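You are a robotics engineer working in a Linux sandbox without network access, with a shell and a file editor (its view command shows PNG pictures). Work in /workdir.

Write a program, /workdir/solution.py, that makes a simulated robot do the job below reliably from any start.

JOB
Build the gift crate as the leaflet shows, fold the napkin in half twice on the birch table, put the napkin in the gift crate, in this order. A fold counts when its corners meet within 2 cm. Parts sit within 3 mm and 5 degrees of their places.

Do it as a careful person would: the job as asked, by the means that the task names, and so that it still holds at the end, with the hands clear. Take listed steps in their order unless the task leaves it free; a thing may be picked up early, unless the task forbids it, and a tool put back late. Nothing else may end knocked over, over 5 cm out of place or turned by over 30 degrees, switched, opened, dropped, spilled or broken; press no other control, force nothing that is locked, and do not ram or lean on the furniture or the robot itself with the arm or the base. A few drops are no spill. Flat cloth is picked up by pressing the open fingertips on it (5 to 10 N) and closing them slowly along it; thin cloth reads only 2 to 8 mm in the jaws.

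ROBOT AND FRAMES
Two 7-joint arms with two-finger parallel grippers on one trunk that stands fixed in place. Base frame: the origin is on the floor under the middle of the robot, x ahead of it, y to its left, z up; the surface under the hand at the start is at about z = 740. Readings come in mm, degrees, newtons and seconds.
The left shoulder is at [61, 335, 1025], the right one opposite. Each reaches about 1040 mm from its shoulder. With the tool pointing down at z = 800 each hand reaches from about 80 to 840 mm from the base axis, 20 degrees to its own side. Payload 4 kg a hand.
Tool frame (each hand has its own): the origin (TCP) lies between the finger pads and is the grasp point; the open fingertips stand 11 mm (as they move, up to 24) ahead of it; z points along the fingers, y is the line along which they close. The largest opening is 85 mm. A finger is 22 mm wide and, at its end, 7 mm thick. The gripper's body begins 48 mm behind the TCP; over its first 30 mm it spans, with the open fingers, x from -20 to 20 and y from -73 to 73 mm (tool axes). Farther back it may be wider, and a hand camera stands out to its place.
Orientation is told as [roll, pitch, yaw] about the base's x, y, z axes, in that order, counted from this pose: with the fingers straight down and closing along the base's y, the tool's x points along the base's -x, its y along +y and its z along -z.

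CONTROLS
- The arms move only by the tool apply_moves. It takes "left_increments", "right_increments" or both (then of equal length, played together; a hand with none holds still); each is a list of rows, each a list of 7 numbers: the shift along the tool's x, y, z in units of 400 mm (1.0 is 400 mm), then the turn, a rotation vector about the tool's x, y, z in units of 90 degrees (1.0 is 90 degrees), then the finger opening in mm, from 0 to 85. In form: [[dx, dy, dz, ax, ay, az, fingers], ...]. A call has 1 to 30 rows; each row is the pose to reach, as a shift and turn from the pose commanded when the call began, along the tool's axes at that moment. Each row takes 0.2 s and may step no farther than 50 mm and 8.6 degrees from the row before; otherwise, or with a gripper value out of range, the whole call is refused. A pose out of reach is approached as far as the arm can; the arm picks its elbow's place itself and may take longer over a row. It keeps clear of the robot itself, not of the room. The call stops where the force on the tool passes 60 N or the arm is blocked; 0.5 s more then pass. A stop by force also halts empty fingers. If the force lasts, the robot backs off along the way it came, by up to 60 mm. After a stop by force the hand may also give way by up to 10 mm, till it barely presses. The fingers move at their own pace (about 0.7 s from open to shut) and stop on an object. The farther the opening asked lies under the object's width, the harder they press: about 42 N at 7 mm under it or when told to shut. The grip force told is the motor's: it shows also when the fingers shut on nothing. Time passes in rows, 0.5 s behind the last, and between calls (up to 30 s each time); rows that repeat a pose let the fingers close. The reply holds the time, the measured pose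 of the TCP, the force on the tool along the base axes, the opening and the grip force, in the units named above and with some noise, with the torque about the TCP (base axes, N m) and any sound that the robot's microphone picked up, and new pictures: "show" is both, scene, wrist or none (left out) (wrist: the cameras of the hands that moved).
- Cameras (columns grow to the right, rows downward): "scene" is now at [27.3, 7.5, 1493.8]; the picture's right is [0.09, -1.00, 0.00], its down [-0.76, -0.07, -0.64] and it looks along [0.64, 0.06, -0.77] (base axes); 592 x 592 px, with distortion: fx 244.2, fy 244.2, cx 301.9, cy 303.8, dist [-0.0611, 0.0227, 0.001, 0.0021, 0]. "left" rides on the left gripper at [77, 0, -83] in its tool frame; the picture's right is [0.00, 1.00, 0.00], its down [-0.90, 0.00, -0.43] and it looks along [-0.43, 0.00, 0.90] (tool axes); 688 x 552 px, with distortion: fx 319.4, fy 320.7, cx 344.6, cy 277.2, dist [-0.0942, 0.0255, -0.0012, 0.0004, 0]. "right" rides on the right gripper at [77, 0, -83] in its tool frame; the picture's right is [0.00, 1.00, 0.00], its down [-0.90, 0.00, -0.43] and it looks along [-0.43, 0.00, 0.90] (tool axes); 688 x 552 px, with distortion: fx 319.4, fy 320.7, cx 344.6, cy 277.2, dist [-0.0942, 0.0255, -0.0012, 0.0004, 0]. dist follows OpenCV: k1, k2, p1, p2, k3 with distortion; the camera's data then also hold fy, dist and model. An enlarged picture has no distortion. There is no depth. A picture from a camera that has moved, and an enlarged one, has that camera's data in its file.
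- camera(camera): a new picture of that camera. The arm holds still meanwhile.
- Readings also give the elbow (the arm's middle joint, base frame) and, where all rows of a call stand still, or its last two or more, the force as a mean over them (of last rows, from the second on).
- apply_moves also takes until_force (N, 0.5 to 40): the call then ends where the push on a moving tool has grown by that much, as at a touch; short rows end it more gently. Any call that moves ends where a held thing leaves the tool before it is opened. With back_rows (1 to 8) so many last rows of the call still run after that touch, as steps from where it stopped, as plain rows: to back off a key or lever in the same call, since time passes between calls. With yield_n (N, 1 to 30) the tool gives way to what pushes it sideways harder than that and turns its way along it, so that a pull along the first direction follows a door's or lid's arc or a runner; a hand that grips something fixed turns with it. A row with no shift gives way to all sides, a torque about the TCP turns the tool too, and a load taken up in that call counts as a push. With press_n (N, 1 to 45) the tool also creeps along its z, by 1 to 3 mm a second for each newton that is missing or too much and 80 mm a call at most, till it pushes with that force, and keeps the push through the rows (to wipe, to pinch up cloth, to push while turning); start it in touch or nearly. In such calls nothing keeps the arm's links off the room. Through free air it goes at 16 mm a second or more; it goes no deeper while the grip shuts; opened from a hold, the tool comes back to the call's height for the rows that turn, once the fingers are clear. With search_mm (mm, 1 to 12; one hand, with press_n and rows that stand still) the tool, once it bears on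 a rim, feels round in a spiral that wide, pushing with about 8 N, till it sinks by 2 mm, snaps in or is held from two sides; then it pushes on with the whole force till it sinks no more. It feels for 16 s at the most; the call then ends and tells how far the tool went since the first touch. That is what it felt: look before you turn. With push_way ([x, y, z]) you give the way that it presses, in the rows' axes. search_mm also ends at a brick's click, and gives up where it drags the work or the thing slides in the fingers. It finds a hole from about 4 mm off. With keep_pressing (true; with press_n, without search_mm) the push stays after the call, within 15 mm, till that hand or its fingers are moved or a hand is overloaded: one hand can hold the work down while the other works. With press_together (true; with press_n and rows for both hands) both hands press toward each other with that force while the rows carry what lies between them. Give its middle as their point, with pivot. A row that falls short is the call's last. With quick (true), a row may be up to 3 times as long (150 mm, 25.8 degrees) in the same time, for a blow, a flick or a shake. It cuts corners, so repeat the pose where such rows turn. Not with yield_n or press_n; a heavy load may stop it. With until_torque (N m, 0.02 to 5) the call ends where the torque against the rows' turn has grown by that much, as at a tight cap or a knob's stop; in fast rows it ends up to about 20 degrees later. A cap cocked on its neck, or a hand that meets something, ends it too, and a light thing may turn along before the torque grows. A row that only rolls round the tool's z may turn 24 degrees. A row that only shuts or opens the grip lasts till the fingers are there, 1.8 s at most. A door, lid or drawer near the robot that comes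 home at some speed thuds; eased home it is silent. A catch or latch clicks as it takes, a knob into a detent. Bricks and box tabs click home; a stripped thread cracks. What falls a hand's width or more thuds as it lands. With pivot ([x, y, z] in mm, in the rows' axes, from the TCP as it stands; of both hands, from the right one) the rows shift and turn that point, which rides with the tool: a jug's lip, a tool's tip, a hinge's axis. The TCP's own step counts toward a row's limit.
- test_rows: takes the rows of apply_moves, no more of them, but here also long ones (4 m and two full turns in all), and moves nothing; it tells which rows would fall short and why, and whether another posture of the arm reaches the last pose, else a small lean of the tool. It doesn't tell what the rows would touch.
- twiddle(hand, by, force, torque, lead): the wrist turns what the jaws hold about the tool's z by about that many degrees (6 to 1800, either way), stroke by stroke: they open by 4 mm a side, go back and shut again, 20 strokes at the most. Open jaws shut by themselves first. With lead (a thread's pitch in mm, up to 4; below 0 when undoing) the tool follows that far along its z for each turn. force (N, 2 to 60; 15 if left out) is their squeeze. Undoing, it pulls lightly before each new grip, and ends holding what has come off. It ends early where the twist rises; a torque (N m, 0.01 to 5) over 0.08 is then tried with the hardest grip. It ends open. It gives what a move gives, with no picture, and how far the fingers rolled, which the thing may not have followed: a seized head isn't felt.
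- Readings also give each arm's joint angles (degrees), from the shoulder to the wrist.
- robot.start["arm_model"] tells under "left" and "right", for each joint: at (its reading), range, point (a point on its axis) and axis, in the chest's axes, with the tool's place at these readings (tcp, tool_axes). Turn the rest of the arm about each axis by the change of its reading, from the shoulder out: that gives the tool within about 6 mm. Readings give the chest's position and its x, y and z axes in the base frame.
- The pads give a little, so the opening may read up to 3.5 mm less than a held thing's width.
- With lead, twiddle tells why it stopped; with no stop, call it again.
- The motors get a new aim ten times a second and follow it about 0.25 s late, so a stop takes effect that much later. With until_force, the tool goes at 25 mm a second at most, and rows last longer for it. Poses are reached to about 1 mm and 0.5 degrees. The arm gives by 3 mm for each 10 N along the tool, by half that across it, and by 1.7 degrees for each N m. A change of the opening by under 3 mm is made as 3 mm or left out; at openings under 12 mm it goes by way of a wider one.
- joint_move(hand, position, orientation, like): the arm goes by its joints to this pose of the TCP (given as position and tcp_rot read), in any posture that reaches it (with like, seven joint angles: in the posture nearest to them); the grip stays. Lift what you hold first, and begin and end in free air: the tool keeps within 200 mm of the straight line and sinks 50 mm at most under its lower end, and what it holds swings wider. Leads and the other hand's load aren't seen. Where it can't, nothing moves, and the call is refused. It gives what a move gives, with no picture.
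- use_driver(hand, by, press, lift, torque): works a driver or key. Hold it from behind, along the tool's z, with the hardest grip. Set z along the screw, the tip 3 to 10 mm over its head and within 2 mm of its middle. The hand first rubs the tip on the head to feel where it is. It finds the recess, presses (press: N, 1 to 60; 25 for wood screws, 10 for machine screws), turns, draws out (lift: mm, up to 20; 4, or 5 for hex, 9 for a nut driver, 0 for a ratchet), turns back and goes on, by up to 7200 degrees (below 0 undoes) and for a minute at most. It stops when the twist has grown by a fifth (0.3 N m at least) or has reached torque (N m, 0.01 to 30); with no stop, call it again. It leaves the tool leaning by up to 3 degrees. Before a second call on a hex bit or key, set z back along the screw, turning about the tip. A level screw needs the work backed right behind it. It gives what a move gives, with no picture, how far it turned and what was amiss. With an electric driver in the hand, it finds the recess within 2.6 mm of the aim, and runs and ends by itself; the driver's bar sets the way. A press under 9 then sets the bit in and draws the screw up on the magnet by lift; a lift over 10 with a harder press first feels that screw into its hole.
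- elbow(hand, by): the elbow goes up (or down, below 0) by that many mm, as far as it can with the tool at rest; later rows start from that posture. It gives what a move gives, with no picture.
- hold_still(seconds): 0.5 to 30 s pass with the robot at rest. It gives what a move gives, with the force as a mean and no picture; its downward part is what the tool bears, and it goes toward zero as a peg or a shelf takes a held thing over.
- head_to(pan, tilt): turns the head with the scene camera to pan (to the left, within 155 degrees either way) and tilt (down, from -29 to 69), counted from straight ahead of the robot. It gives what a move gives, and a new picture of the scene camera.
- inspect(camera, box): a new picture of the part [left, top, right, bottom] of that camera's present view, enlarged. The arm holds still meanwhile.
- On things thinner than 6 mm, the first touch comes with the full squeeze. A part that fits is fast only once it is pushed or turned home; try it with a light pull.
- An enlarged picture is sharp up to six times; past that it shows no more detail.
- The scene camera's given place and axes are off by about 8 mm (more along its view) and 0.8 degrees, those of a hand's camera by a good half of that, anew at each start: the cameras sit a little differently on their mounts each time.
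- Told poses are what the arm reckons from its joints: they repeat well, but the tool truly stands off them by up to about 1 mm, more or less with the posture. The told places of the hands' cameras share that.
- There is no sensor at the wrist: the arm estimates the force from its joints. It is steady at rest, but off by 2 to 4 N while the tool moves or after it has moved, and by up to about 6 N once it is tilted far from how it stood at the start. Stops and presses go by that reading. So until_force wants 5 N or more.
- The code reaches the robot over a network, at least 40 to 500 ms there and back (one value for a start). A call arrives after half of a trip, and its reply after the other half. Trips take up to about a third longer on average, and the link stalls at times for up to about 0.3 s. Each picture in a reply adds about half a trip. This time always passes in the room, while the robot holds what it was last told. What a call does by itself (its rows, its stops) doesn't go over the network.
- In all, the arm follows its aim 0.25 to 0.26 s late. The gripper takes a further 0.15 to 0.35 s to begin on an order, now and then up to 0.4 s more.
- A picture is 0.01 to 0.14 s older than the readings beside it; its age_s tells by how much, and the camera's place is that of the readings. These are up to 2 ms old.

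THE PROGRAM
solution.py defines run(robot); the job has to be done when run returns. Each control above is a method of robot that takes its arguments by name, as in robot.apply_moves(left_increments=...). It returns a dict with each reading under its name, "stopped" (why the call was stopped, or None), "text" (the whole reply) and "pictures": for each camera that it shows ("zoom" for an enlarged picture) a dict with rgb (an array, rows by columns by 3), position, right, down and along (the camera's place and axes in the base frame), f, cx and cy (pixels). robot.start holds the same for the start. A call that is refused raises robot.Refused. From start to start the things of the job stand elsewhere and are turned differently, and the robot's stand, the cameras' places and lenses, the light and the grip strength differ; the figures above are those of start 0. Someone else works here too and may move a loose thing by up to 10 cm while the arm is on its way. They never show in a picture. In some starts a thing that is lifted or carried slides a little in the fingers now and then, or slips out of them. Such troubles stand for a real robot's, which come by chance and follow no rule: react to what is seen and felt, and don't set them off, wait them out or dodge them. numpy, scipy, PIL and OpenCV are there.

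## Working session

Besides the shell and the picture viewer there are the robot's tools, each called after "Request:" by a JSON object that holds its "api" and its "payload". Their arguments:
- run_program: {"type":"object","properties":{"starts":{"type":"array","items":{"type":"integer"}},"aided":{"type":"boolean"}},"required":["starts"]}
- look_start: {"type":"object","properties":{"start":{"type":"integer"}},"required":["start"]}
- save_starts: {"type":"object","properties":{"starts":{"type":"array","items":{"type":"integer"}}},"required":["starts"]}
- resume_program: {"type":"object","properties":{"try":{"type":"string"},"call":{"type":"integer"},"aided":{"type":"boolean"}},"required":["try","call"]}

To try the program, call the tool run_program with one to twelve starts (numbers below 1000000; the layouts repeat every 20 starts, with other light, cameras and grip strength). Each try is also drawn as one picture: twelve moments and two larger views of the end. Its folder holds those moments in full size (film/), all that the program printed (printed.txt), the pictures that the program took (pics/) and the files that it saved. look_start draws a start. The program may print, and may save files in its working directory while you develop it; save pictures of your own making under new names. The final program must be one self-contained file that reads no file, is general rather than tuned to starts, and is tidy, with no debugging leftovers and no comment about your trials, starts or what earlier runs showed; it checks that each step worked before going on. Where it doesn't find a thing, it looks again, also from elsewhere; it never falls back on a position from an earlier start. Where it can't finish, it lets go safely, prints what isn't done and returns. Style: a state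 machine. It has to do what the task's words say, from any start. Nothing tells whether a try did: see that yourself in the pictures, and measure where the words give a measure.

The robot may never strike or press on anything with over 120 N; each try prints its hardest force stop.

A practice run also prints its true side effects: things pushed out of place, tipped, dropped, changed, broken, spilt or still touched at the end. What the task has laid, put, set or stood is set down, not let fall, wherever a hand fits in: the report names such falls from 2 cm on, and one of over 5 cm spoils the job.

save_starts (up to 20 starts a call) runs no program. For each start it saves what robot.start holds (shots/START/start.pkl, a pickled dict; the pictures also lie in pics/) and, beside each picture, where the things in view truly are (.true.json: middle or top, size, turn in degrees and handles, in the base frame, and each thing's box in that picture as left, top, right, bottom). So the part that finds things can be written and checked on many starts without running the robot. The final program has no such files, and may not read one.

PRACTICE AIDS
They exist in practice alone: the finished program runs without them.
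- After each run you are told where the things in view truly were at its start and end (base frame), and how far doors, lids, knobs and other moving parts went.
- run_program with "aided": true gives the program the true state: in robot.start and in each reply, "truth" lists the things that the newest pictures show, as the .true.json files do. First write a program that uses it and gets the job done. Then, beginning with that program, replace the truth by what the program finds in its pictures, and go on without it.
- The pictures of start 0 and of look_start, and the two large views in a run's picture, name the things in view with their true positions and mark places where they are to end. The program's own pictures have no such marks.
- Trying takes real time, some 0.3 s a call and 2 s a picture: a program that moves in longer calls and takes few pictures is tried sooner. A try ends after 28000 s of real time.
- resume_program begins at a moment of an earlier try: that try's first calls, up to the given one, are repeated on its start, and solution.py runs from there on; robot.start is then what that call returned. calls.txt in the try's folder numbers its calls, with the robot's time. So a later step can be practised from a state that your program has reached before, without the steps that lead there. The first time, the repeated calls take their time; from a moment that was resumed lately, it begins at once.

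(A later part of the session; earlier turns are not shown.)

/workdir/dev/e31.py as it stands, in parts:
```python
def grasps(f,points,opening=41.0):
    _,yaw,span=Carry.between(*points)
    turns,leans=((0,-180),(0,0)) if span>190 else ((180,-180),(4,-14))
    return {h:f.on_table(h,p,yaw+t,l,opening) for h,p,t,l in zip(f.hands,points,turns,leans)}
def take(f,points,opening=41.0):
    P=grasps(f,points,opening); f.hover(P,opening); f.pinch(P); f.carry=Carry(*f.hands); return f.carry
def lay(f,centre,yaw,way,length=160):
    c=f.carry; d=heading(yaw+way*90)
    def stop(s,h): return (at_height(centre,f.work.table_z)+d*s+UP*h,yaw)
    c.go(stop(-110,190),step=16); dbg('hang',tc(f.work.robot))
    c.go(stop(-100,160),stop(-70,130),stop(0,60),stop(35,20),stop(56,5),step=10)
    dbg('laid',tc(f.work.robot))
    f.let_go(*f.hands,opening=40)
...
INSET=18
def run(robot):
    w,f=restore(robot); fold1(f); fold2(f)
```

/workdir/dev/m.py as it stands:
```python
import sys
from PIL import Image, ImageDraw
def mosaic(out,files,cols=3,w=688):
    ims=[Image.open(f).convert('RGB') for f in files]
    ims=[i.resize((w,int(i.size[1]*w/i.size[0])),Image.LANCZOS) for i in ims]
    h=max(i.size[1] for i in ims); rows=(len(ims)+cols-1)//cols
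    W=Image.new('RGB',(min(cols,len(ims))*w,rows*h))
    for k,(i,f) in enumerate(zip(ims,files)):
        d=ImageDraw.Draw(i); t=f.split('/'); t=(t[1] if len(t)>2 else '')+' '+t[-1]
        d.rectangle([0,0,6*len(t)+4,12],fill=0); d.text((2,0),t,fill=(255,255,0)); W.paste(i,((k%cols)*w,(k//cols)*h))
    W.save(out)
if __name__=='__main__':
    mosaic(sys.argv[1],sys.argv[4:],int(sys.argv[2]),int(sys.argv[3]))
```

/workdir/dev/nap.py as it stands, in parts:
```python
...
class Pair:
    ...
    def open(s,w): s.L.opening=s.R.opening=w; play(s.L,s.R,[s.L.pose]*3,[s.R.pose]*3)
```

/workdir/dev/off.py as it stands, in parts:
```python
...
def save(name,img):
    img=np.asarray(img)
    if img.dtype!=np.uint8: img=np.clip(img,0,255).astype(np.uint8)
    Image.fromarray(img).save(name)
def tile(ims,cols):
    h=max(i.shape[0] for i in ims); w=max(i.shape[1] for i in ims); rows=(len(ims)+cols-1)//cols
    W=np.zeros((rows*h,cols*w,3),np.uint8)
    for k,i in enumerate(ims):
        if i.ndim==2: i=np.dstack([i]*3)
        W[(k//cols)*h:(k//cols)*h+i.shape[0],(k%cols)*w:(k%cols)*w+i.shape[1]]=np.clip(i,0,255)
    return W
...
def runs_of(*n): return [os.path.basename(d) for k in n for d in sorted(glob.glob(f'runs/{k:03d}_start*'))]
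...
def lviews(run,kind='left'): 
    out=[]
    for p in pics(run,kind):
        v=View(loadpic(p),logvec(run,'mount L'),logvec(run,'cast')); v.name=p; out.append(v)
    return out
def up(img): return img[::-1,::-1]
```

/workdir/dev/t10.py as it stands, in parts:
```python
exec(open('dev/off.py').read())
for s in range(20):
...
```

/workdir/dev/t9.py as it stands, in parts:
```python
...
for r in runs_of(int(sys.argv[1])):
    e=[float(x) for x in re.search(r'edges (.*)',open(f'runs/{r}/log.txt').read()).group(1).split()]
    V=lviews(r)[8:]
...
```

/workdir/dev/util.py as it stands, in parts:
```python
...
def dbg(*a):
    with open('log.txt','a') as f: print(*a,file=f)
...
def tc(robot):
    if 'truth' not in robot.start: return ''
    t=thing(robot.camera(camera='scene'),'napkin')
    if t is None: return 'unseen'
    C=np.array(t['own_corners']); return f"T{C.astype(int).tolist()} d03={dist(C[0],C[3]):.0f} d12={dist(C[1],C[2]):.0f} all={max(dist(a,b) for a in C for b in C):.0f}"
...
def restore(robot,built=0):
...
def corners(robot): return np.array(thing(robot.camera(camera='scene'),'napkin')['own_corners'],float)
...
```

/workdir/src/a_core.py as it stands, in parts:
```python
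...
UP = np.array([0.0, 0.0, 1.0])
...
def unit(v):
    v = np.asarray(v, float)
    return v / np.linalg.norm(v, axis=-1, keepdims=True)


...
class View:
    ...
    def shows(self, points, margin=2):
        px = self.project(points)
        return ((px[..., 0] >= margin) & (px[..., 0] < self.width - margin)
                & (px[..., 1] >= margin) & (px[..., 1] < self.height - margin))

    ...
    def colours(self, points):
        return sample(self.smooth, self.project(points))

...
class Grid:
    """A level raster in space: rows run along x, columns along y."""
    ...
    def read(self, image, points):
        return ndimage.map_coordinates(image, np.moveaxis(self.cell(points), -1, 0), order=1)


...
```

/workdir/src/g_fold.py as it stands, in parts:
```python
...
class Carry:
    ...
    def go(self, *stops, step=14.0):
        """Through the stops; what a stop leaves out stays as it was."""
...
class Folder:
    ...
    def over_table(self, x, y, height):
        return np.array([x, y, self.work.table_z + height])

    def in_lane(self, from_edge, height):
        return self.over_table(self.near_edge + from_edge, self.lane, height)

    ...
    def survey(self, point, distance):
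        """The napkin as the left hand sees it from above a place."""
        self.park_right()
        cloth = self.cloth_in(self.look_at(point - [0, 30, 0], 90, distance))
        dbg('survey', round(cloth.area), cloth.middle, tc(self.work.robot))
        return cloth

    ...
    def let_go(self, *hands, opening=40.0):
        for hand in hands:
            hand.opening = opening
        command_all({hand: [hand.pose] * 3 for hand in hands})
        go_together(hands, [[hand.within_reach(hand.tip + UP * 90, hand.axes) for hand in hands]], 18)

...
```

Request:
{"api": "run_program", "payload": {"starts": [121,123,104,132,137,138], "aided": true}}

```text
start 121: the program ran to its end; ended at 213 s after 109 calls; force stops 0; side effects: none; picture: runs/061_start121/film.png
truly, at the start (base frame, mm): gift crate middle [400.0, -20.0, 770.0], turned -73.0 degrees; purple slat middle [218.0, -189.0, 744.0], turned -89.0 degrees; purple slat middle [284.0, -320.0, 752.0], turned -90.0 degrees; orange slat middle [461.0, -318.0, 752.0], turned -90.0 degrees; orange slat middle [497.0, -320.0, 752.0], turned -90.0 degrees; purple slat middle [319.0, -322.0, 752.0], turned -90.0 degrees; purple slat middle [355.0, -318.0, 752.0], turned -90.0 degrees; orange slat middle [636.0, -317.0, 744.0], turned -90.0 degrees; orange slat middle [568.0, -318.0, 752.0], turned -90.0 degrees; purple slat middle [390.0, -320.0, 752.0], turned -90.0 degrees; purple slat middle [426.0, -322.0, 752.0], turned -90.0 degrees; napkin middle [614.0, 462.0, 759.0], its own corners [[556.0, 567.0, 745.0], [519.0, 389.0, 756.0], [669.0, 353.0, 745.0], [712.0, 530.0, 745.0]], 30% lying open; birch table top [498.0, 100.0, 740.0], turned -90.0 degrees; gift crate top [400.0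, -20.0, 751.0], turned -73.0 degrees; crate leaflet middle [669.0, 36.0, 873.0], turned -91.0 degrees; slat board middle [408.0, -320.0, 744.0], turned -90.0 degrees
truly, at the end (base frame, mm): gift crate middle [400.0, -20.0, 770.0], turned -73.0 degrees; purple slat middle [218.0, -189.0, 744.0], turned -89.0 degrees; purple slat middle [284.0, -320.0, 752.0], turned -90.0 degrees; orange slat middle [461.0, -318.0, 752.0], turned -90.0 degrees; orange slat middle [497.0, -320.0, 752.0], turned -90.0 degrees; purple slat middle [319.0, -322.0, 752.0], turned -90.0 degrees; purple slat middle [355.0, -318.0, 752.0], turned -90.0 degrees; orange slat middle [636.0, -317.0, 744.0], turned -90.0 degrees; orange slat middle [568.0, -318.0, 752.0], turned -90.0 degrees; purple slat middle [390.0, -320.0, 752.0], turned -90.0 degrees; purple slat middle [426.0, -322.0, 752.0], turned -90.0 degrees; napkin middle [373.0, 344.0, 742.0], its own corners [[208.0, 507.0, 745.0], [225.0, 193.0, 741.0], [526.0, 185.0, 742.0], [528.0, 500.0, 741.0]], 96% lying open; birch table top [498.0, 100.0, 740.0], turned -90.0 degrees; gift crate top [400.0, -20.0, 751.0], turned -73.0 degrees; crate leaflet middle [669.0, 36.0, 873.0], turned -91.0 degrees; slat board middle [408.0, -320.0, 744.0], turned -90.0 degrees

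start 123: the program ran to its end; ended at 431 s after 257 calls; force stops 0; side effects: none; picture: runs/061_start123/film.png
truly, at the start (base frame, mm): gift crate middle [391.0, -134.0, 770.0], turned -84.0 degrees; purple slat middle [248.0, -418.0, 752.0], turned -90.0 degrees; purple slat middle [284.0, -420.0, 752.0], turned -90.0 degrees; orange slat middle [461.0, -418.0, 752.0], turned -90.0 degrees; orange slat middle [497.0, -420.0, 752.0], turned -90.0 degrees; purple slat middle [319.0, -422.0, 752.0], turned -90.0 degrees; purple slat middle [355.0, -418.0, 752.0], turned -90.0 degrees; orange slat middle [532.0, -422.0, 752.0], turned -90.0 degrees; orange slat middle [685.0, -449.0, 744.0], turned -71.0 degrees; purple slat middle [390.0, -420.0, 752.0], turned -90.0 degrees; purple slat middle [426.0, -422.0, 752.0], turned -90.0 degrees; napkin middle [671.0, 365.0, 759.0], its own corners [[601.0, 463.0, 745.0], [585.0, 281.0, 756.0], [739.0, 264.0, 745.0], [760.0, 444.0, 745.0]], 30% lying open; birch table top [498.0, 0.0, 740.0], turned -90.0 degrees; gift crate top [391.0, -134.0, 751.0], turned -84.0 degrees; crate leaflet middle [649.0, -48.0, 873.0], turned -90.0 degrees; slat board middle [408.0, -420.0, 744.0], turned -90.0 degrees
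truly, at the end (base frame, mm): gift crate middle [391.0, -134.0, 770.0], turned -84.0 degrees; purple slat middle [248.0, -418.0, 752.0], turned -90.0 degrees; purple slat middle [284.0, -420.0, 752.0], turned -90.0 degrees; orange slat middle [461.0, -418.0, 752.0], turned -90.0 degrees; orange slat middle [497.0, -420.0, 752.0], turned -90.0 degrees; purple slat middle [319.0, -422.0, 752.0], turned -90.0 degrees; purple slat middle [355.0, -418.0, 752.0], turned -90.0 degrees; orange slat middle [532.0, -422.0, 752.0], turned -90.0 degrees; orange slat middle [685.0, -449.0, 744.0], turned -71.0 degrees; purple slat middle [390.0, -420.0, 752.0], turned -90.0 degrees; napkin middle [397.0, 301.0, 742.0], its own corners [[246.0, 463.0, 748.0], [239.0, 149.0, 741.0], [542.0, 140.0, 742.0], [549.0, 451.0, 741.0]], 94% lying open; birch table top [498.0, 0.0, 740.0], turned -90.0 degrees; gift crate top [391.0, -134.0, 751.0], turned -84.0 degrees; napkin tray middle [672.0, 364.0, 748.0], turned -94.0 degrees; crate leaflet middle [649.0, -48.0, 873.0], turned -90.0 degrees

start 104: the program ran to its end; ended at 199 s after 107 calls; force stops 0; side effects: none; picture: runs/061_start104/film.png
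truly, at the start (base frame, mm): gift crate middle [381.0, -111.0, 770.0], turned -106.0 degrees; purple slat middle [248.0, -418.0, 752.0], turned -90.0 degrees; purple slat middle [284.0, -420.0, 752.0], turned -90.0 degrees; orange slat middle [461.0, -418.0, 752.0], turned -90.0 degrees; orange slat middle [497.0, -420.0, 752.0], turned -90.0 degrees; purple slat middle [319.0, -422.0, 752.0], turned -90.0 degrees; purple slat middle [355.0, -418.0, 752.0], turned -90.0 degrees; orange slat middle [532.0, -422.0, 752.0], turned -90.0 degrees; orange slat middle [673.0, -349.0, 749.0], turned -20.0 degrees; purple slat middle [390.0, -420.0, 752.0], turned -90.0 degrees; purple slat middle [426.0, -422.0, 752.0], turned -90.0 degrees; napkin middle [589.0, 286.0, 759.0], its own corners [[514.0, 380.0, 745.0], [508.0, 198.0, 756.0], [662.0, 189.0, 745.0], [674.0, 370.0, 745.0]], 30% lying open; birch table top [498.0, 0.0, 740.0], turned -90.0 degrees; gift crate top [381.0, -111.0, 751.0], turned -106.0 degrees; slat board middle [408.0, -420.0, 744.0], turned -90.0 degrees; crate leaflet middle [676.0, -49.0, 873.0], turned -89.0 degrees
truly, at the end (base frame, mm): gift crate middle [381.0, -111.0, 770.0], turned -106.0 degrees; purple slat middle [248.0, -418.0, 752.0], turned -90.0 degrees; purple slat middle [284.0, -420.0, 752.0], turned -90.0 degrees; orange slat middle [461.0, -418.0, 752.0], turned -90.0 degrees; orange slat middle [497.0, -420.0, 752.0], turned -90.0 degrees; purple slat middle [319.0, -422.0, 752.0], turned -90.0 degrees; purple slat middle [355.0, -418.0, 752.0], turned -90.0 degrees; orange slat middle [532.0, -422.0, 752.0], turned -90.0 degrees; orange slat middle [673.0, -349.0, 749.0], turned -20.0 degrees; purple slat middle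 [390.0, -420.0, 752.0], turned -90.0 degrees; purple slat middle [426.0, -422.0, 752.0], turned -90.0 degrees; napkin middle [395.0, 305.0, 744.0], its own corners [[240.0, 429.0, 741.0], [234.0, 176.0, 741.0], [538.0, 138.0, 748.0], [545.0, 450.0, 741.0]], 84% lying open; birch table top [498.0, 0.0, 740.0], turned -90.0 degrees; gift crate top [381.0, -111.0, 751.0], turned -106.0 degrees; crate leaflet middle [676.0, -49.0, 873.0], turned -89.0 degrees; slat board middle [408.0, -420.0, 744.0], turned -90.0 degrees

start 132: the program ran to its end; ended at 223 s after 109 calls; force stops 0; side effects: none; picture: runs/061_start132/film.png
truly, at the start (base frame, mm): gift crate middle [473.0, -202.0, 770.0], turned -87.0 degrees; purple slat middle [287.0, -407.0, 752.0], turned -96.0 degrees; purple slat middle [334.0, -470.0, 752.0], turned -90.0 degrees; orange slat middle [762.0, -470.0, 744.0], turned 105.0 degrees; orange slat middle [547.0, -470.0, 752.0], turned -90.0 degrees; purple slat middle [369.0, -472.0, 752.0], turned -90.0 degrees; purple slat middle [405.0, -468.0, 752.0], turned -90.0 degrees; orange slat middle [582.0, -472.0, 752.0], turned -90.0 degrees; orange slat middle [618.0, -468.0, 752.0], turned -90.0 degrees; purple slat middle [440.0, -470.0, 752.0], turned -90.0 degrees; purple slat middle [476.0, -472.0, 752.0], turned -90.0 degrees; napkin middle [662.0, 291.0, 759.0], its own corners [[573.0, 372.0, 745.0], [594.0, 192.0, 756.0], [748.0, 205.0, 745.0], [733.0, 386.0, 745.0]], 30% lying open; birch table top [548.0, -50.0, 740.0], turned -90.0 degrees; gift crate top [473.0, -202.0, 751.0], turned -87.0 degrees; slat board middle [458.0, -470.0, 744.0], turned -90.0 degrees; crate leaflet middle [723.0, -96.0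, 873.0], turned -92.0 degrees
truly, at the end (base frame, mm): gift crate middle [473.0, -202.0, 770.0], turned -87.0 degrees; purple slat middle [287.0, -407.0, 752.0], turned -96.0 degrees; purple slat middle [334.0, -470.0, 752.0], turned -90.0 degrees; orange slat middle [762.0, -470.0, 744.0], turned 105.0 degrees; orange slat middle [547.0, -470.0, 752.0], turned -90.0 degrees; purple slat middle [369.0, -472.0, 752.0], turned -90.0 degrees; purple slat middle [405.0, -468.0, 752.0], turned -90.0 degrees; orange slat middle [582.0, -472.0, 752.0], turned -90.0 degrees; orange slat middle [618.0, -468.0, 752.0], turned -90.0 degrees; purple slat middle [440.0, -470.0, 752.0], turned -90.0 degrees; purple slat middle [476.0, -472.0, 752.0], turned -90.0 degrees; napkin middle [411.0, 249.0, 742.0], its own corners [[252.0, 345.0, 744.0], [277.0, 138.0, 741.0], [563.0, 89.0, 743.0], [564.0, 408.0, 741.0]], 91% lying open; birch table top [548.0, -50.0, 740.0], turned -90.0 degrees; gift crate top [473.0, -202.0, 751.0], turned -87.0 degrees; slat board middle [458.0, -470.0, 744.0], turned -90.0 degrees; napkin tray middle [663.0, 290.0, 748.0], turned -83.0 degrees

start 137: the program ran to its end; ended at 396 s after 236 calls; force stops 0; side effects: none; picture: runs/061_start137/film.png
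truly, at the start (base frame, mm): gift crate middle [406.0, -103.0, 770.0], turned -93.0 degrees; purple slat middle [252.0, -412.0, 752.0], turned -90.0 degrees; purple slat middle [287.0, -414.0, 752.0], turned -90.0 degrees; orange slat middle [465.0, -413.0, 752.0], turned -90.0 degrees; orange slat middle [500.0, -415.0, 752.0], turned -90.0 degrees; purple slat middle [323.0, -416.0, 752.0], turned -90.0 degrees; purple slat middle [358.0, -412.0, 752.0], turned -90.0 degrees; orange slat middle [536.0, -417.0, 752.0], turned -90.0 degrees; orange slat middle [571.0, -413.0, 752.0], turned -90.0 degrees; purple slat middle [394.0, -414.0, 752.0], turned -90.0 degrees; purple slat middle [429.0, -417.0, 752.0], turned -90.0 degrees; napkin middle [630.0, 402.0, 759.0], its own corners [[590.0, 515.0, 745.0], [524.0, 346.0, 756.0], [666.0, 286.0, 745.0], [737.0, 453.0, 745.0]], 30% lying open; birch table top [498.0, 0.0, 740.0], turned -90.0 degrees; gift crate top [406.0, -103.0, 751.0], turned -93.0 degrees; slat board middle [412.0, -414.0, 744.0], turned -90.0 degrees; crate leaflet middle [646.0, -44.0, 873.0], turned -89.0 degrees
truly, at the end (base frame, mm): gift crate middle [406.0, -103.0, 770.0], turned -93.0 degrees; purple slat middle [252.0, -412.0, 752.0], turned -90.0 degrees; purple slat middle [287.0, -414.0, 752.0], turned -90.0 degrees; orange slat middle [500.0, -415.0, 752.0], turned -90.0 degrees; purple slat middle [323.0, -416.0, 752.0], turned -90.0 degrees; purple slat middle [358.0, -412.0, 752.0], turned -90.0 degrees; orange slat middle [536.0, -417.0, 752.0], turned -90.0 degrees; orange slat middle [571.0, -413.0, 752.0], turned -90.0 degrees; purple slat middle [394.0, -414.0, 752.0], turned -90.0 degrees; napkin middle [388.0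, 297.0, 743.0], its own corners [[238.0, 463.0, 745.0], [243.0, 146.0, 741.0], [537.0, 141.0, 742.0], [535.0, 443.0, 741.0]], 92% lying open; birch table top [498.0, 0.0, 740.0], turned -90.0 degrees; gift crate top [406.0, -103.0, 751.0], turned -93.0 degrees; napkin tray middle [631.0, 400.0, 748.0], turned -111.0 degrees; crate leaflet middle [646.0, -44.0, 873.0], turned -89.0 degrees

start 138: the program ran to its end; ended at 228 s after 111 calls; force stops 0; side effects: none; picture: runs/061_start138/film.png
truly, at the start (base frame, mm): gift crate middle [508.0, -194.0, 770.0], turned -94.0 degrees; purple slat middle [347.0, -391.0, 752.0], turned 92.0 degrees; purple slat middle [384.0, -470.0, 752.0], turned -90.0 degrees; orange slat middle [561.0, -468.0, 752.0], turned -90.0 degrees; orange slat middle [597.0, -470.0, 752.0], turned -90.0 degrees; purple slat middle [419.0, -472.0, 752.0], turned -90.0 degrees; purple slat middle [455.0, -468.0, 752.0], turned -90.0 degrees; orange slat middle [632.0, -472.0, 752.0], turned -90.0 degrees; orange slat middle [668.0, -468.0, 752.0], turned -90.0 degrees; purple slat middle [490.0, -470.0, 752.0], turned -90.0 degrees; purple slat middle [526.0, -472.0, 752.0], turned -90.0 degrees; napkin middle [756.0, 280.0, 759.0], its own corners [[660.0, 352.0, 745.0], [700.0, 174.0, 756.0], [851.0, 204.0, 745.0], [817.0, 382.0, 745.0]], 30% lying open; birch table top [598.0, -50.0, 740.0], turned -90.0 degrees; gift crate top [508.0, -194.0, 751.0], turned -94.0 degrees; slat board middle [508.0, -470.0, 744.0], turned -90.0 degrees; crate leaflet middle [766.0, -102.0, 873.0], turned -94.0 degrees
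truly, at the end (base frame, mm): gift crate middle [508.0, -194.0, 770.0], turned -94.0 degrees; purple slat middle [347.0, -391.0, 752.0], turned 92.0 degrees; purple slat middle [384.0, -470.0, 752.0], turned -90.0 degrees; orange slat middle [561.0, -468.0, 752.0], turned -90.0 degrees; orange slat middle [597.0, -470.0, 752.0], turned -90.0 degrees; purple slat middle [419.0, -472.0, 752.0], turned -90.0 degrees; purple slat middle [455.0, -468.0, 752.0], turned -90.0 degrees; orange slat middle [632.0, -472.0, 752.0], turned -90.0 degrees; orange slat middle [668.0, -468.0, 752.0], turned -90.0 degrees; purple slat middle [490.0, -470.0, 752.0], turned -90.0 degrees; purple slat middle [526.0, -472.0, 752.0], turned -90.0 degrees; napkin middle [498.0, 259.0, 743.0], its own corners [[349.0, 390.0, 741.0], [328.0, 130.0, 741.0], [641.0, 93.0, 742.0], [647.0, 407.0, 741.0]], 88% lying open; birch table top [598.0, -50.0, 740.0], turned -90.0 degrees; gift crate top [508.0, -194.0, 751.0], turned -94.0 degrees; slat board middle [508.0, -470.0, 744.0], turned -90.0 degrees; napkin tray middle [758.0, 279.0, 748.0], turned -76.0 degrees
```

```bash
cd /workdir; bash dev/sh 61 "sides|far|int" | paste -s | sed 's/##/\n/g' | cut -c1-200; cat runs/061*/log.txt | grep RES | sort -k2,2n -k3,3n; python3 dev/m.py v/a.png 6 320 $(for k in 8 9 10; do for d in runs/061_*; do ls $d/pics/*_left.png | sed -n "$((k+1))p"; done; done)
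```

```text
 runs/061_start104	far 318	sides [308 245 243 297]	sides [309 242 276 313]	sides [305 250 288 308]	sides [306 253 306 312]	
 runs/061_start121	far 307	sides [269 289 211 254]	sides [320 311 261 314]	sides [316 317 265 316]	sides [320 314 301 315]	
 runs/061_start123	far 318	sides [261 299 304 320]	sides [312 304 314 318]	sides [315 314 319 318]	far 318	int the napkin has left the fingers	far 318	far 318	far 318	far 318	
 runs/061_start132	far 293	sides [307 241 253 319]	sides [300 244 258 320]	sides [308 227 267 321]	sides [318 209 290 319]	
 runs/061_start137	far 318	sides [261 297 211 250]	sides [319 314 312 312]	far 318	int the napkin has left the fingers	far 318	far 318	far 318	far 318	
 runs/061_start138	far 318	sides [310 240 319 244]	sides [296 236 312 298]	sides [303 246 310 292]	sides [298 261 315 314]
RES 26.0 -4 6 right [13. 14.] 1.6 1.6
RES 26.0 -2 12 right [10. 18.] 1.6 1.6
RES 26.0 0 12 left [ 5. 14.] 2.0 2.0
RES 26.0 0 9 left [ 8. 23.] 0.0 0.0
RES 26.0 2 6 left [17. 11.] 1.6 1.6
RES 26.0 2 9 right [18. 12.] 2.0 2.0
RES 26.0 4 9 left [13. 12.] 0.0 0.0
RES 26.0 4 9 right [ 8. 11.] 1.6 1.6
RES 30.0 -2 12 right [ 5. 14.] 2.0 2.0
RES 30.0 4 12 left [17. 14.] 2.0 2.0
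RES 30.0 4 18 left [ 0. 14.] 2.0 2.0
RES 30.0 4 18 right [ 0. 15.] 2.0 2.0
RES 34.0 -4 15 right [ 2. 17.] 2.0 2.0
RES 34.0 0 15 left [ 1. 17.] 2.0 2.0
RES 38.0 -4 6 right [16. 16.] 2.0 2.0
RES 38.0 -2 15 left [ 1. 16.] 2.0 2.0
RES 38.0 -2 18 right [ 1. 19.] 2.0 2.0
RES 38.0 0 6 left [15. 16.] 2.0 2.0
RES 38.0 2 15 right [ 8. 12.] 4.4 2.0
RES 38.0 4 18 left [-1. 15.] 2.0 2.0
```

View /workdir/v/a.png

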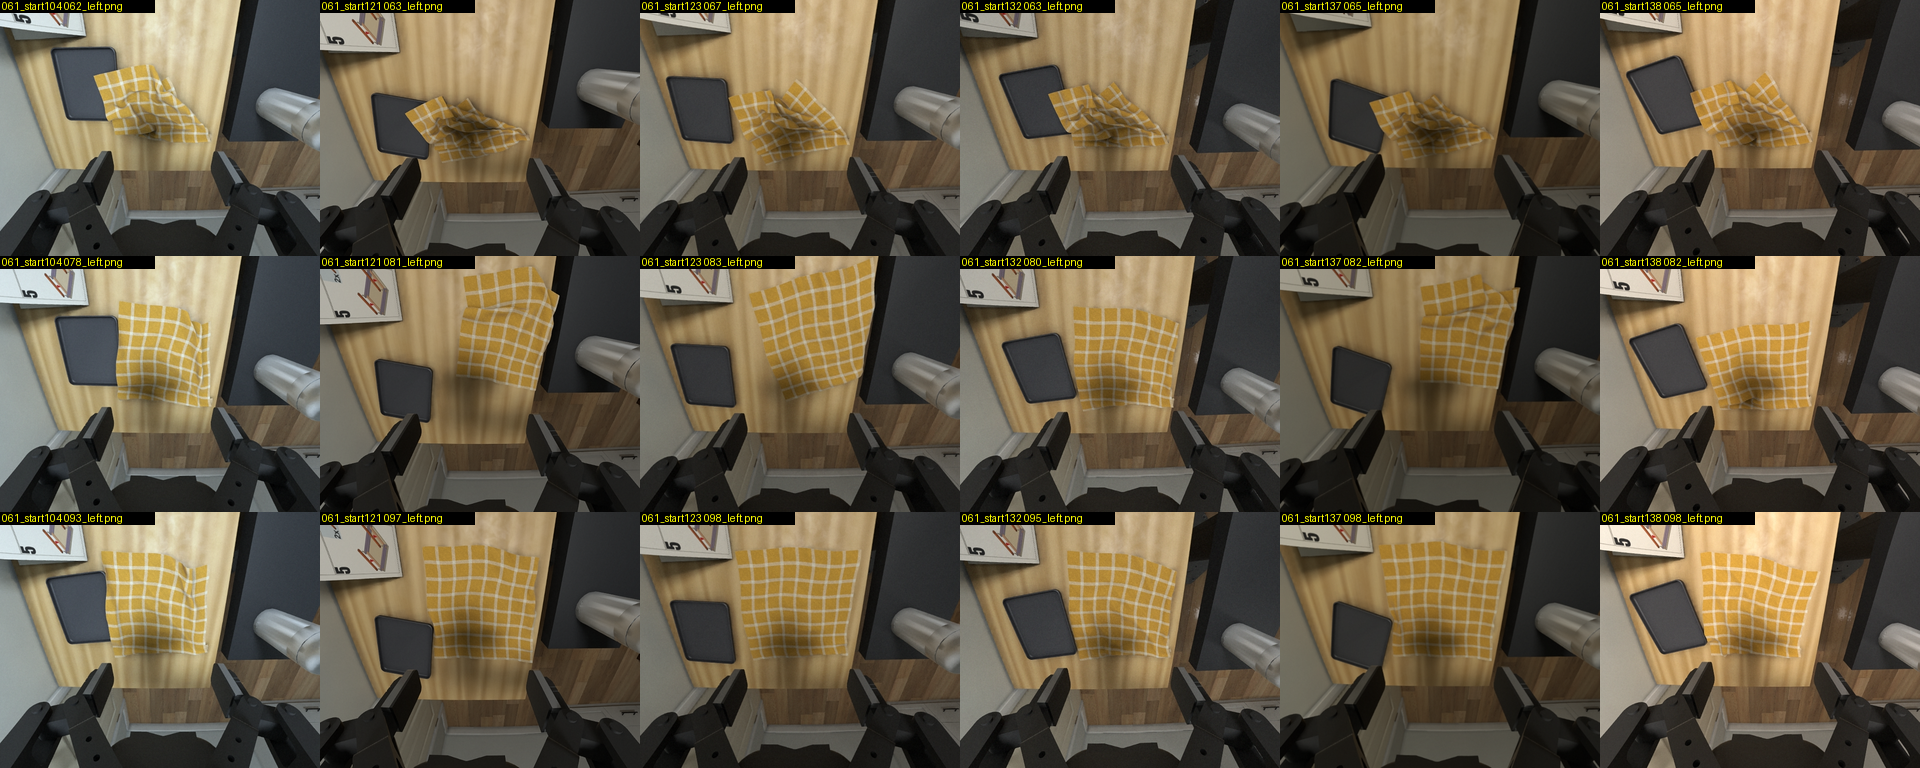

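```bash
cd /workdir; cat > dev/ov.py <<'E'
# usage: ov.py run# "indices" [starts]  -> ortho views of left pics
exec(open('dev/off.py').read())
R=runs_of(*map(int,sys.argv[1].split(','))); idx=[int(x) for x in sys.argv[2].split()]
if len(sys.argv)>3 and sys.argv[3]: R=[r for r in R if r.split('start')[1] in sys.argv[3].split()]
step=float(sys.argv[4]) if len(sys.argv)>4 else 1.0
ims=[]
for r in R:
    e=[float(x) for x in re.search(r'edges (.*)',open(f'runs/{r}/log.txt').read()).group(1).split()]
    V=lviews(r)
    for k in idx:
        if k>=len(V): ims.append(np.zeros((5,5,3))); continue
        g=Grid((e[0]-20,e[2]-200),(e[0]+380,e[2]+200),742,step)
        im=V[k].colours(g.points)*V[k].shows(g.points)[...,None]; im=im*min(2.0,200/np.percentile(im,97))
        im=up(np.clip(im,0,255)).astype(np.uint8).copy()
        cv2.putText(im,r[4:]+' '+V[k].name[-12:-9],(4,14),0,0.5,(255,255,255)); ims.append(im)
save('v/a.png',tile(ims,int(sys.argv[5]) if len(sys.argv)>5 else max(len(idx),min(len(ims),4))))
E
python3 dev/ov.py 61 "8 9 10 12" "132 138 104"; bash dev/sh 61 "pulled|dragged" | grep -A5 -E "132|138|104"
```

```text
## runs/061_start104
pulled 243 429.24941808686503 T[227,443|370,261|572,257,746|533,442] d03=306 d12=202 all=392
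dragged [243,436|241,152] T[219,444|259,199|497,152|526,447] d03=307 d12=243 all=403
dragged [525,435|525,154] T[237,411|263,170|538,139,745|539,457,745] d03=306 d12=277 all=406
dragged [243,435|243,153] T[222,453|224,202|508,157|528,463] d03=306 d12=288 all=412
dragged [526,437|525,153] T[240,430|234,176|538,136,748|543,454,746] d03=304 d12=307 all=419
--
## runs/061_start132
pulled 289 385.4889679990456 T[274,399|467,243|632,259,746|580,439] d03=309 d12=166 all=384
dragged [277,392|277,108] T[252,400|296,160|548,119|556,438] d03=306 d12=255 all=408
dragged [547,393|546,110] T[266,381|307,140|562,90|564,412] d03=300 d12=260 all=415
dragged [276,393|278,111] T[237,353|261,124|516,51|542,371] d03=306 d12=265 all=411
dragged [548,391|547,108] T[252,345|277,138|562,89|566,407] d03=320 d12=289 all=402
## runs/061_start137
pulled 236 443.6656882404843 T[221,470|418,342|585,350,746|505,555] d03=296 d12=167 all=383
dragged [237,453|237,169] T[213,463|209,147|430,146|446,397] d03=242 d12=221 all=384
dragged [520,450|519,168] T[215,475,746|221,161|534,150|537,465] d03=322 d12=313 all=455
dragged [519,437|512,155] T[228,473,747|216,156|529,137|537,453] d03=310 d12=314 all=451
--
## runs/061_start138
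pulled 341 387.09143265987746 T[326,394|472,207|677,260,769|628,446] d03=306 d12=214 all=377
dragged [342,394|341,111] T[322,400|352,159|668,205|627,445] d03=308 d12=319 all=397
dragged [624,395|626,113] T[356,381|332,146|643,106|648,396] d03=292 d12=314 all=403
dragged [342,394|341,111,739] T[325,409|307,163|616,134|627,426] d03=302 d12=310 all=414
dragged [625,394|624,112] T[348,391|328,130|642,92|642,411] d03=295 d12=316 all=421
```

View /workdir/v/a.png

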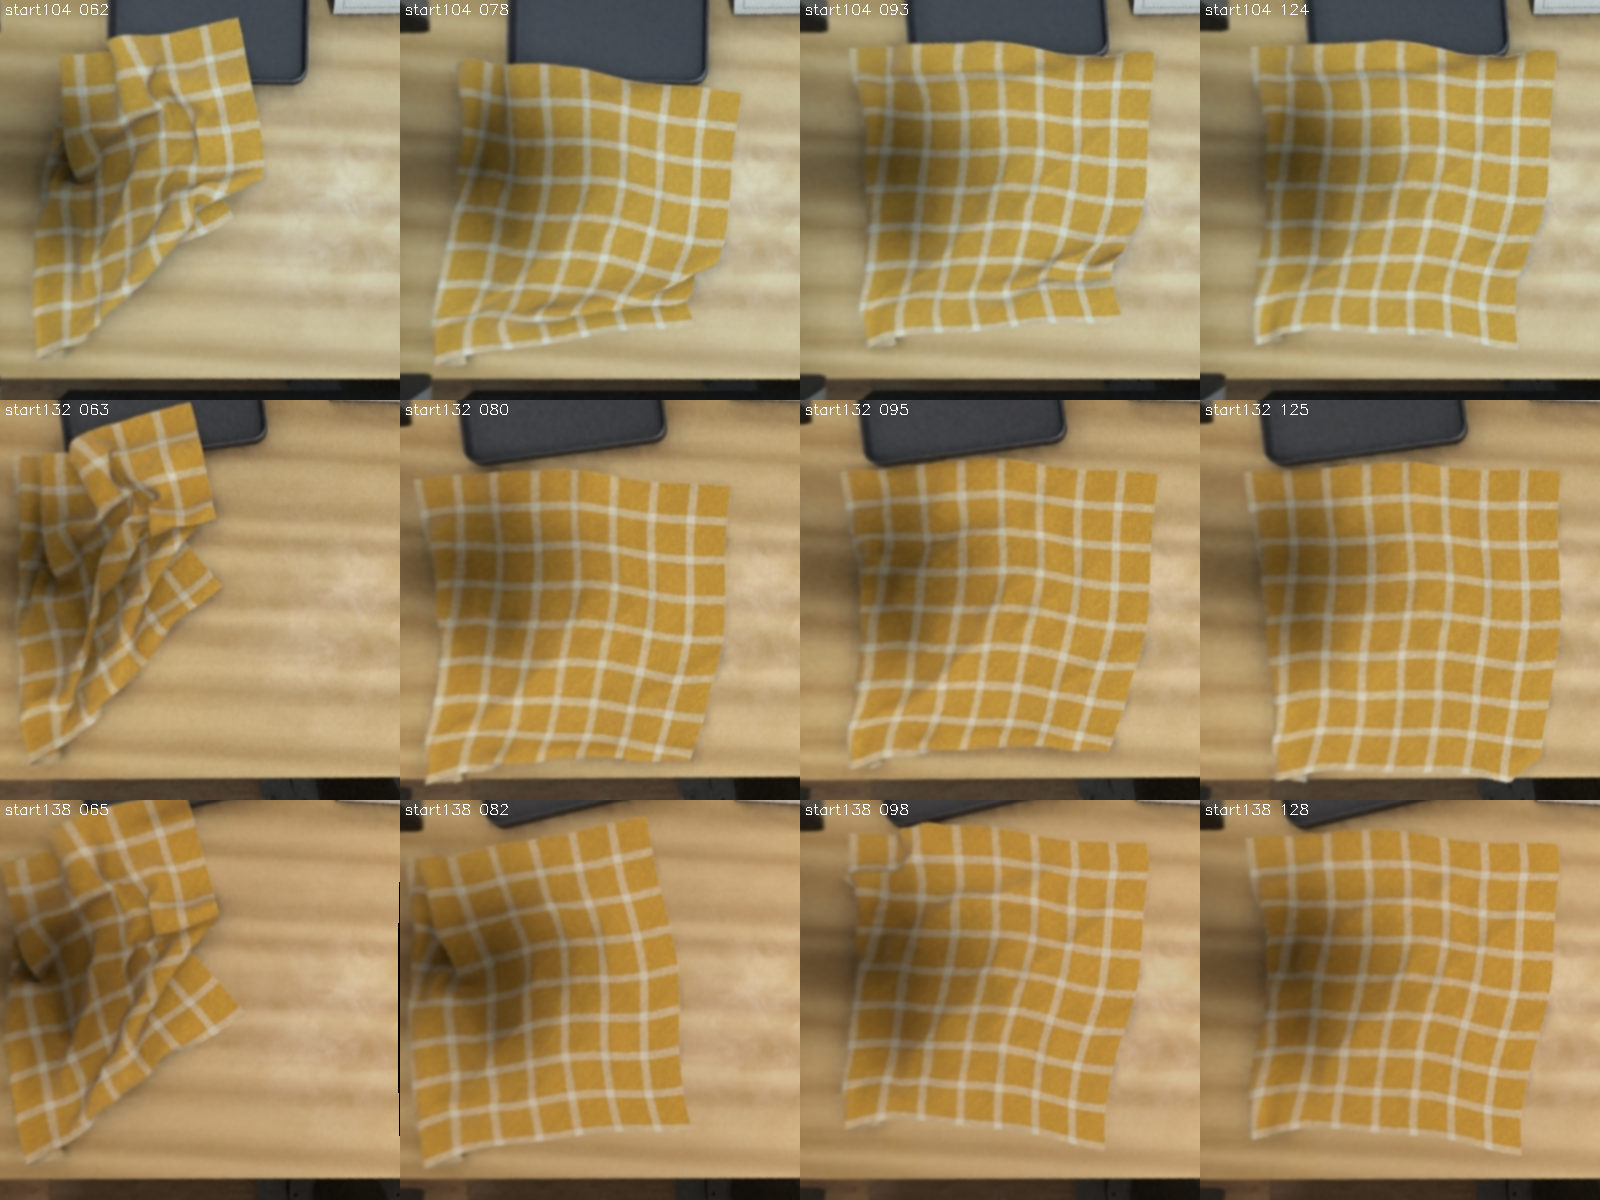

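```bash
cd /workdir; python3 - <<'E'
s=open('dev/lib31.py').read()
s=s[:s.index("def lay(")]+'''def wipe(f,y,end):
    c=f.carry
    def stop(x,h): return (f.over_table(f.near_edge+x,y,h),90)
    c.go(stop(-15,185),step=18); dbg('hang',tc(f.work.robot))
    c.go(stop(-15,60),stop(25,25),step=12); c.go(stop(120,14),stop(end,6),step=12)
    dbg('laid',tc(f.work.robot))
    f.let_go(*f.hands,opening=36)
def fold1(f):
    robot=f.work.robot; C=corners(robot); a,b=(C[0]+C[3])/2,(C[1]+C[2])/2; u=unit(a-b)
    c=take(f,[a-u*INSET,b+u*INSET],OP1); span=c.span
    c.go((c.middle+UP*185,),step=12); dbg('up',tc(robot))
    wipe(f,f.lane-20,235); dbg('FOLDED 1',tc(robot))
    f.survey(f.in_lane(175,0),280)
def half(f):
    C=corners(f.work.robot); a,b=(C[0]+C[3])/2,(C[1]+C[2])/2; return a,b
def fold2(f):
    robot=f.work.robot; a,b=half(f); m=(a+b)/2; n=np.cross(unit(a-b),UP)
    c=take(f,[m+n*(158-INSET),m+n*INSET],OP2)
    c.go((c.middle+UP*70,),(c.middle+UP*185,45),step=12); dbg('up',tc(robot))
    wipe(f,f.lane-90,215); dbg('FOLDED 2',tc(robot))
    f.survey(f.in_lane(165,0)-[0,90,0],200)
INSET=18; OP1=33; OP2=37
'''
s=s.replace("((180,-180),(4,-14))","((180,-180),(12,-4))")
open('dev/lib31.py','w').write(s)
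open('dev/e31.py','w').write(s+'def run(robot):\n    w,f=restore(robot); fold1(f); fold2(f)\n')
E
bash dev/mk e31 053_start121,053_start123,053_start137,053_start138
```

```text
(no output)
```

Request:
{"api": "resume_program", "payload": {"try": "057_start123", "call": 101, "aided": true}}

```text
start 123: the program crashed; ended at 317 s after 47 calls; force stops 0; side effects: gift napkin is still touched; picture: runs/062_start123/film.png
truly, at the start (base frame, mm): gift crate middle [391.0, -134.0, 770.0], turned -84.0 degrees; purple slat middle [248.0, -418.0, 752.0], turned -90.0 degrees; purple slat middle [284.0, -420.0, 752.0], turned -90.0 degrees; orange slat middle [461.0, -418.0, 752.0], turned -90.0 degrees; orange slat middle [497.0, -420.0, 752.0], turned -90.0 degrees; purple slat middle [319.0, -422.0, 752.0], turned -90.0 degrees; purple slat middle [355.0, -418.0, 752.0], turned -90.0 degrees; orange slat middle [532.0, -422.0, 752.0], turned -90.0 degrees; orange slat middle [685.0, -449.0, 744.0], turned -71.0 degrees; purple slat middle [390.0, -420.0, 752.0], turned -90.0 degrees; purple slat middle [426.0, -422.0, 752.0], turned -90.0 degrees; napkin middle [671.0, 365.0, 759.0], its own corners [[601.0, 463.0, 745.0], [585.0, 281.0, 756.0], [739.0, 264.0, 745.0], [760.0, 444.0, 745.0]], 30% lying open; birch table top [498.0, 0.0, 740.0], turned -90.0 degrees; gift crate top [391.0, -134.0, 751.0], turned -84.0 degrees; crate leaflet middle [649.0, -48.0, 873.0], turned -90.0 degrees; slat board middle [408.0, -420.0, 744.0], turned -90.0 degrees
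truly, at the end (base frame, mm): gift crate middle [391.0, -134.0, 770.0], turned -84.0 degrees; purple slat middle [248.0, -418.0, 752.0], turned -90.0 degrees; purple slat middle [284.0, -420.0, 752.0], turned -90.0 degrees; orange slat middle [461.0, -418.0, 752.0], turned -90.0 degrees; purple slat middle [319.0, -422.0, 752.0], turned -90.0 degrees; purple slat middle [355.0, -418.0, 752.0], turned -90.0 degrees; orange slat middle [685.0, -449.0, 744.0], turned -71.0 degrees; purple slat middle [390.0, -420.0, 752.0], turned -90.0 degrees; purple slat middle [426.0, -422.0, 752.0], turned -90.0 degrees; napkin middle [347.0, 252.0, 836.0], its own corners [[290.0, 184.0, 796.0], [322.0, 197.0, 791.0], [291.0, 192.0, 783.0], [288.0, 188.0, 790.0]], 11% lying open; birch table top [498.0, 0.0, 740.0], turned -90.0 degrees; gift crate top [391.0, -134.0, 751.0], turned -84.0 degrees; napkin tray middle [672.0, 364.0, 748.0], turned -94.0 degrees; crate leaflet middle [649.0, -48.0, 873.0], turned -90.0 degrees
Traceback (most recent call last):
  File "solution.py", line 1824, in run
    w,f=restore(robot); fold1(f); fold2(f)
                                  ~~~~~^^^
  File "solution.py", line 1819, in fold2
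    c.go((c.middle+UP*70,),(c.middle+UP*185,45),step=12); dbg('up',tc(robot))
    ~~~~^^^^^^^^^^^^^^^^^^^^^^^^^^^^^^^^^^^^^^^^^^^^^^^^
  File "solution.py", line 1269, in go
    raise Interrupted("the napkin has left the fingers")
<run_path>.Interrupted: the napkin has left the fingers
```

```bash
cd /workdir; bash dev/sh 62 "touch|pinch|up|hang|laid|FOLD"; python3 dev/ov.py 62 "-2 -1" "" 0.8 2
```

```text
## runs/062_start123
touch [386,443|386,162]
pinch [2,2] T[243,466|244,146|530,139|528,461] d03=285 d12=286 all=435
up T[393,466,777|378,149,776|386,140,777|394,459,782] d03=9 d12=12 all=326
hang T[203,443,778|188,127,780|196,117,780|204,436,783] d03=9 d12=13 all=326
laid T[294,447|295,127|297,118|298,438] d03=10 d12=9 all=329
FOLDED 1 T[294,447|295,127|297,119|298,438] d03=10 d12=8 all=328
touch [436,282|314,283]
pinch [0,4] T[297,432|264,156|265,145|304,428] d03=8 d12=11 all=289
    raise Interrupted("the napkin has left the fingers")
<run_path>.Interrupted: the napkin has left the fingersTraceback (most recent call last):
  File "/workdir/dev/ov.py", line 13, in <module>
    im=V[k].colours(g.points)*V[k].shows(g.points)[...,None]; im=im*min(2.0,200/np.percentile(im,97))
       ~^^^
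IndexError: list index out of range
```

View /workdir/v/a.png

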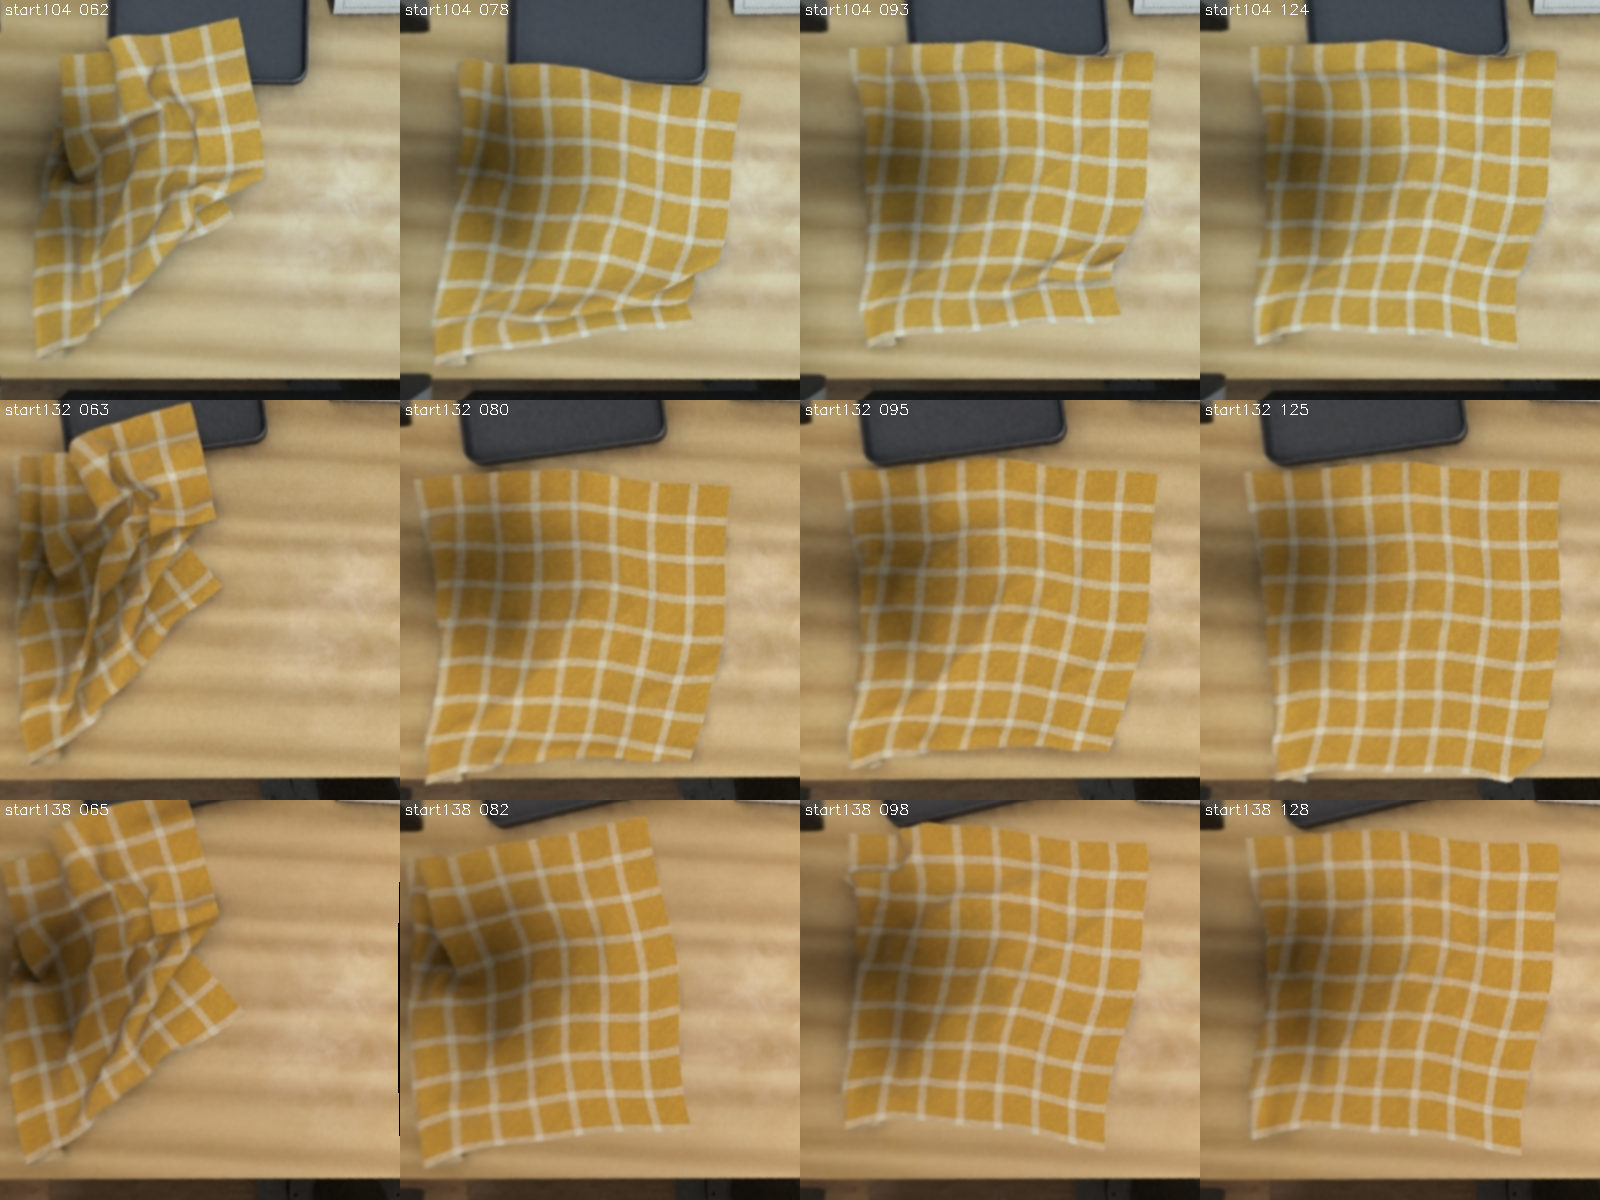

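```bash
cd /workdir; grep -n . runs/062_start123/calls.txt | sed -n '122,135p' | cut -c1-70; cat dev/at
```

```text
122:122 261.1 s camera
123:123 265.6 s apply_moves
124:124 270.5 s apply_moves
125:125 270.7 s camera
126:126 272.7 s apply_moves
127:127 274.6 s apply_moves
128:128 274.7 s camera
129:129 278.3 s apply_moves
130:130 280.2 s apply_moves
131:131 280.4 s camera
132:132 281.0 s camera
133:133 281.3 s camera
134:134 284.6 s apply_moves
135:135 288.5 s apply_moves
cd /workdir; for d in runs/$(printf %03d $1)_*; do echo -n "$d: "; awk '{ if ($4=="camera" && p=="camera") printf "%s ", $1; p=$4 }' $d/calls.txt; echo; done
```

```bash
cd /workdir; cat >> dev/util.py <<'E'
def mark(robot,name): dbg('MARK',name,robot.camera(camera='scene')['time_s'])
E
cat > dev/mark <<'E'
cd /workdir; for d in runs/$(printf %03d $1)_*; do echo -n "$d: "; grep MARK $d/log.txt | while read a n t; do echo -n "$n=$(awk -v t=$t '$2+0<=t+0.051 {c=$1} END {print c}' $d/calls.txt) "; done; echo; done
E
python3 - <<'E'
s=open('dev/lib31.py').read()
s=s.replace("(12,-4))","(3,-10))").replace("158-INSET","156-CIN").replace("OP2=37","OP2=38; CIN=26")
s=s.replace("    f.survey(f.in_lane(175,0),280)","    f.survey(f.in_lane(175,0),280); mark(robot,'half')").replace("[0,90,0],200)","[0,90,0],200); mark(robot,'quarter')")
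open('dev/lib31.py','w').write(s)
open('dev/e31.py','w').write(s+'def run(robot):\n    w,f=restore(robot); f.survey(f.in_lane(175,0),280)\n    try: fold2(f)\n    except Interrupted as e: dbg("int",e)\n')
E
bash dev/mk e31 053_start121,053_start123,053_start137,053_start138
```

```text
(no output)
```

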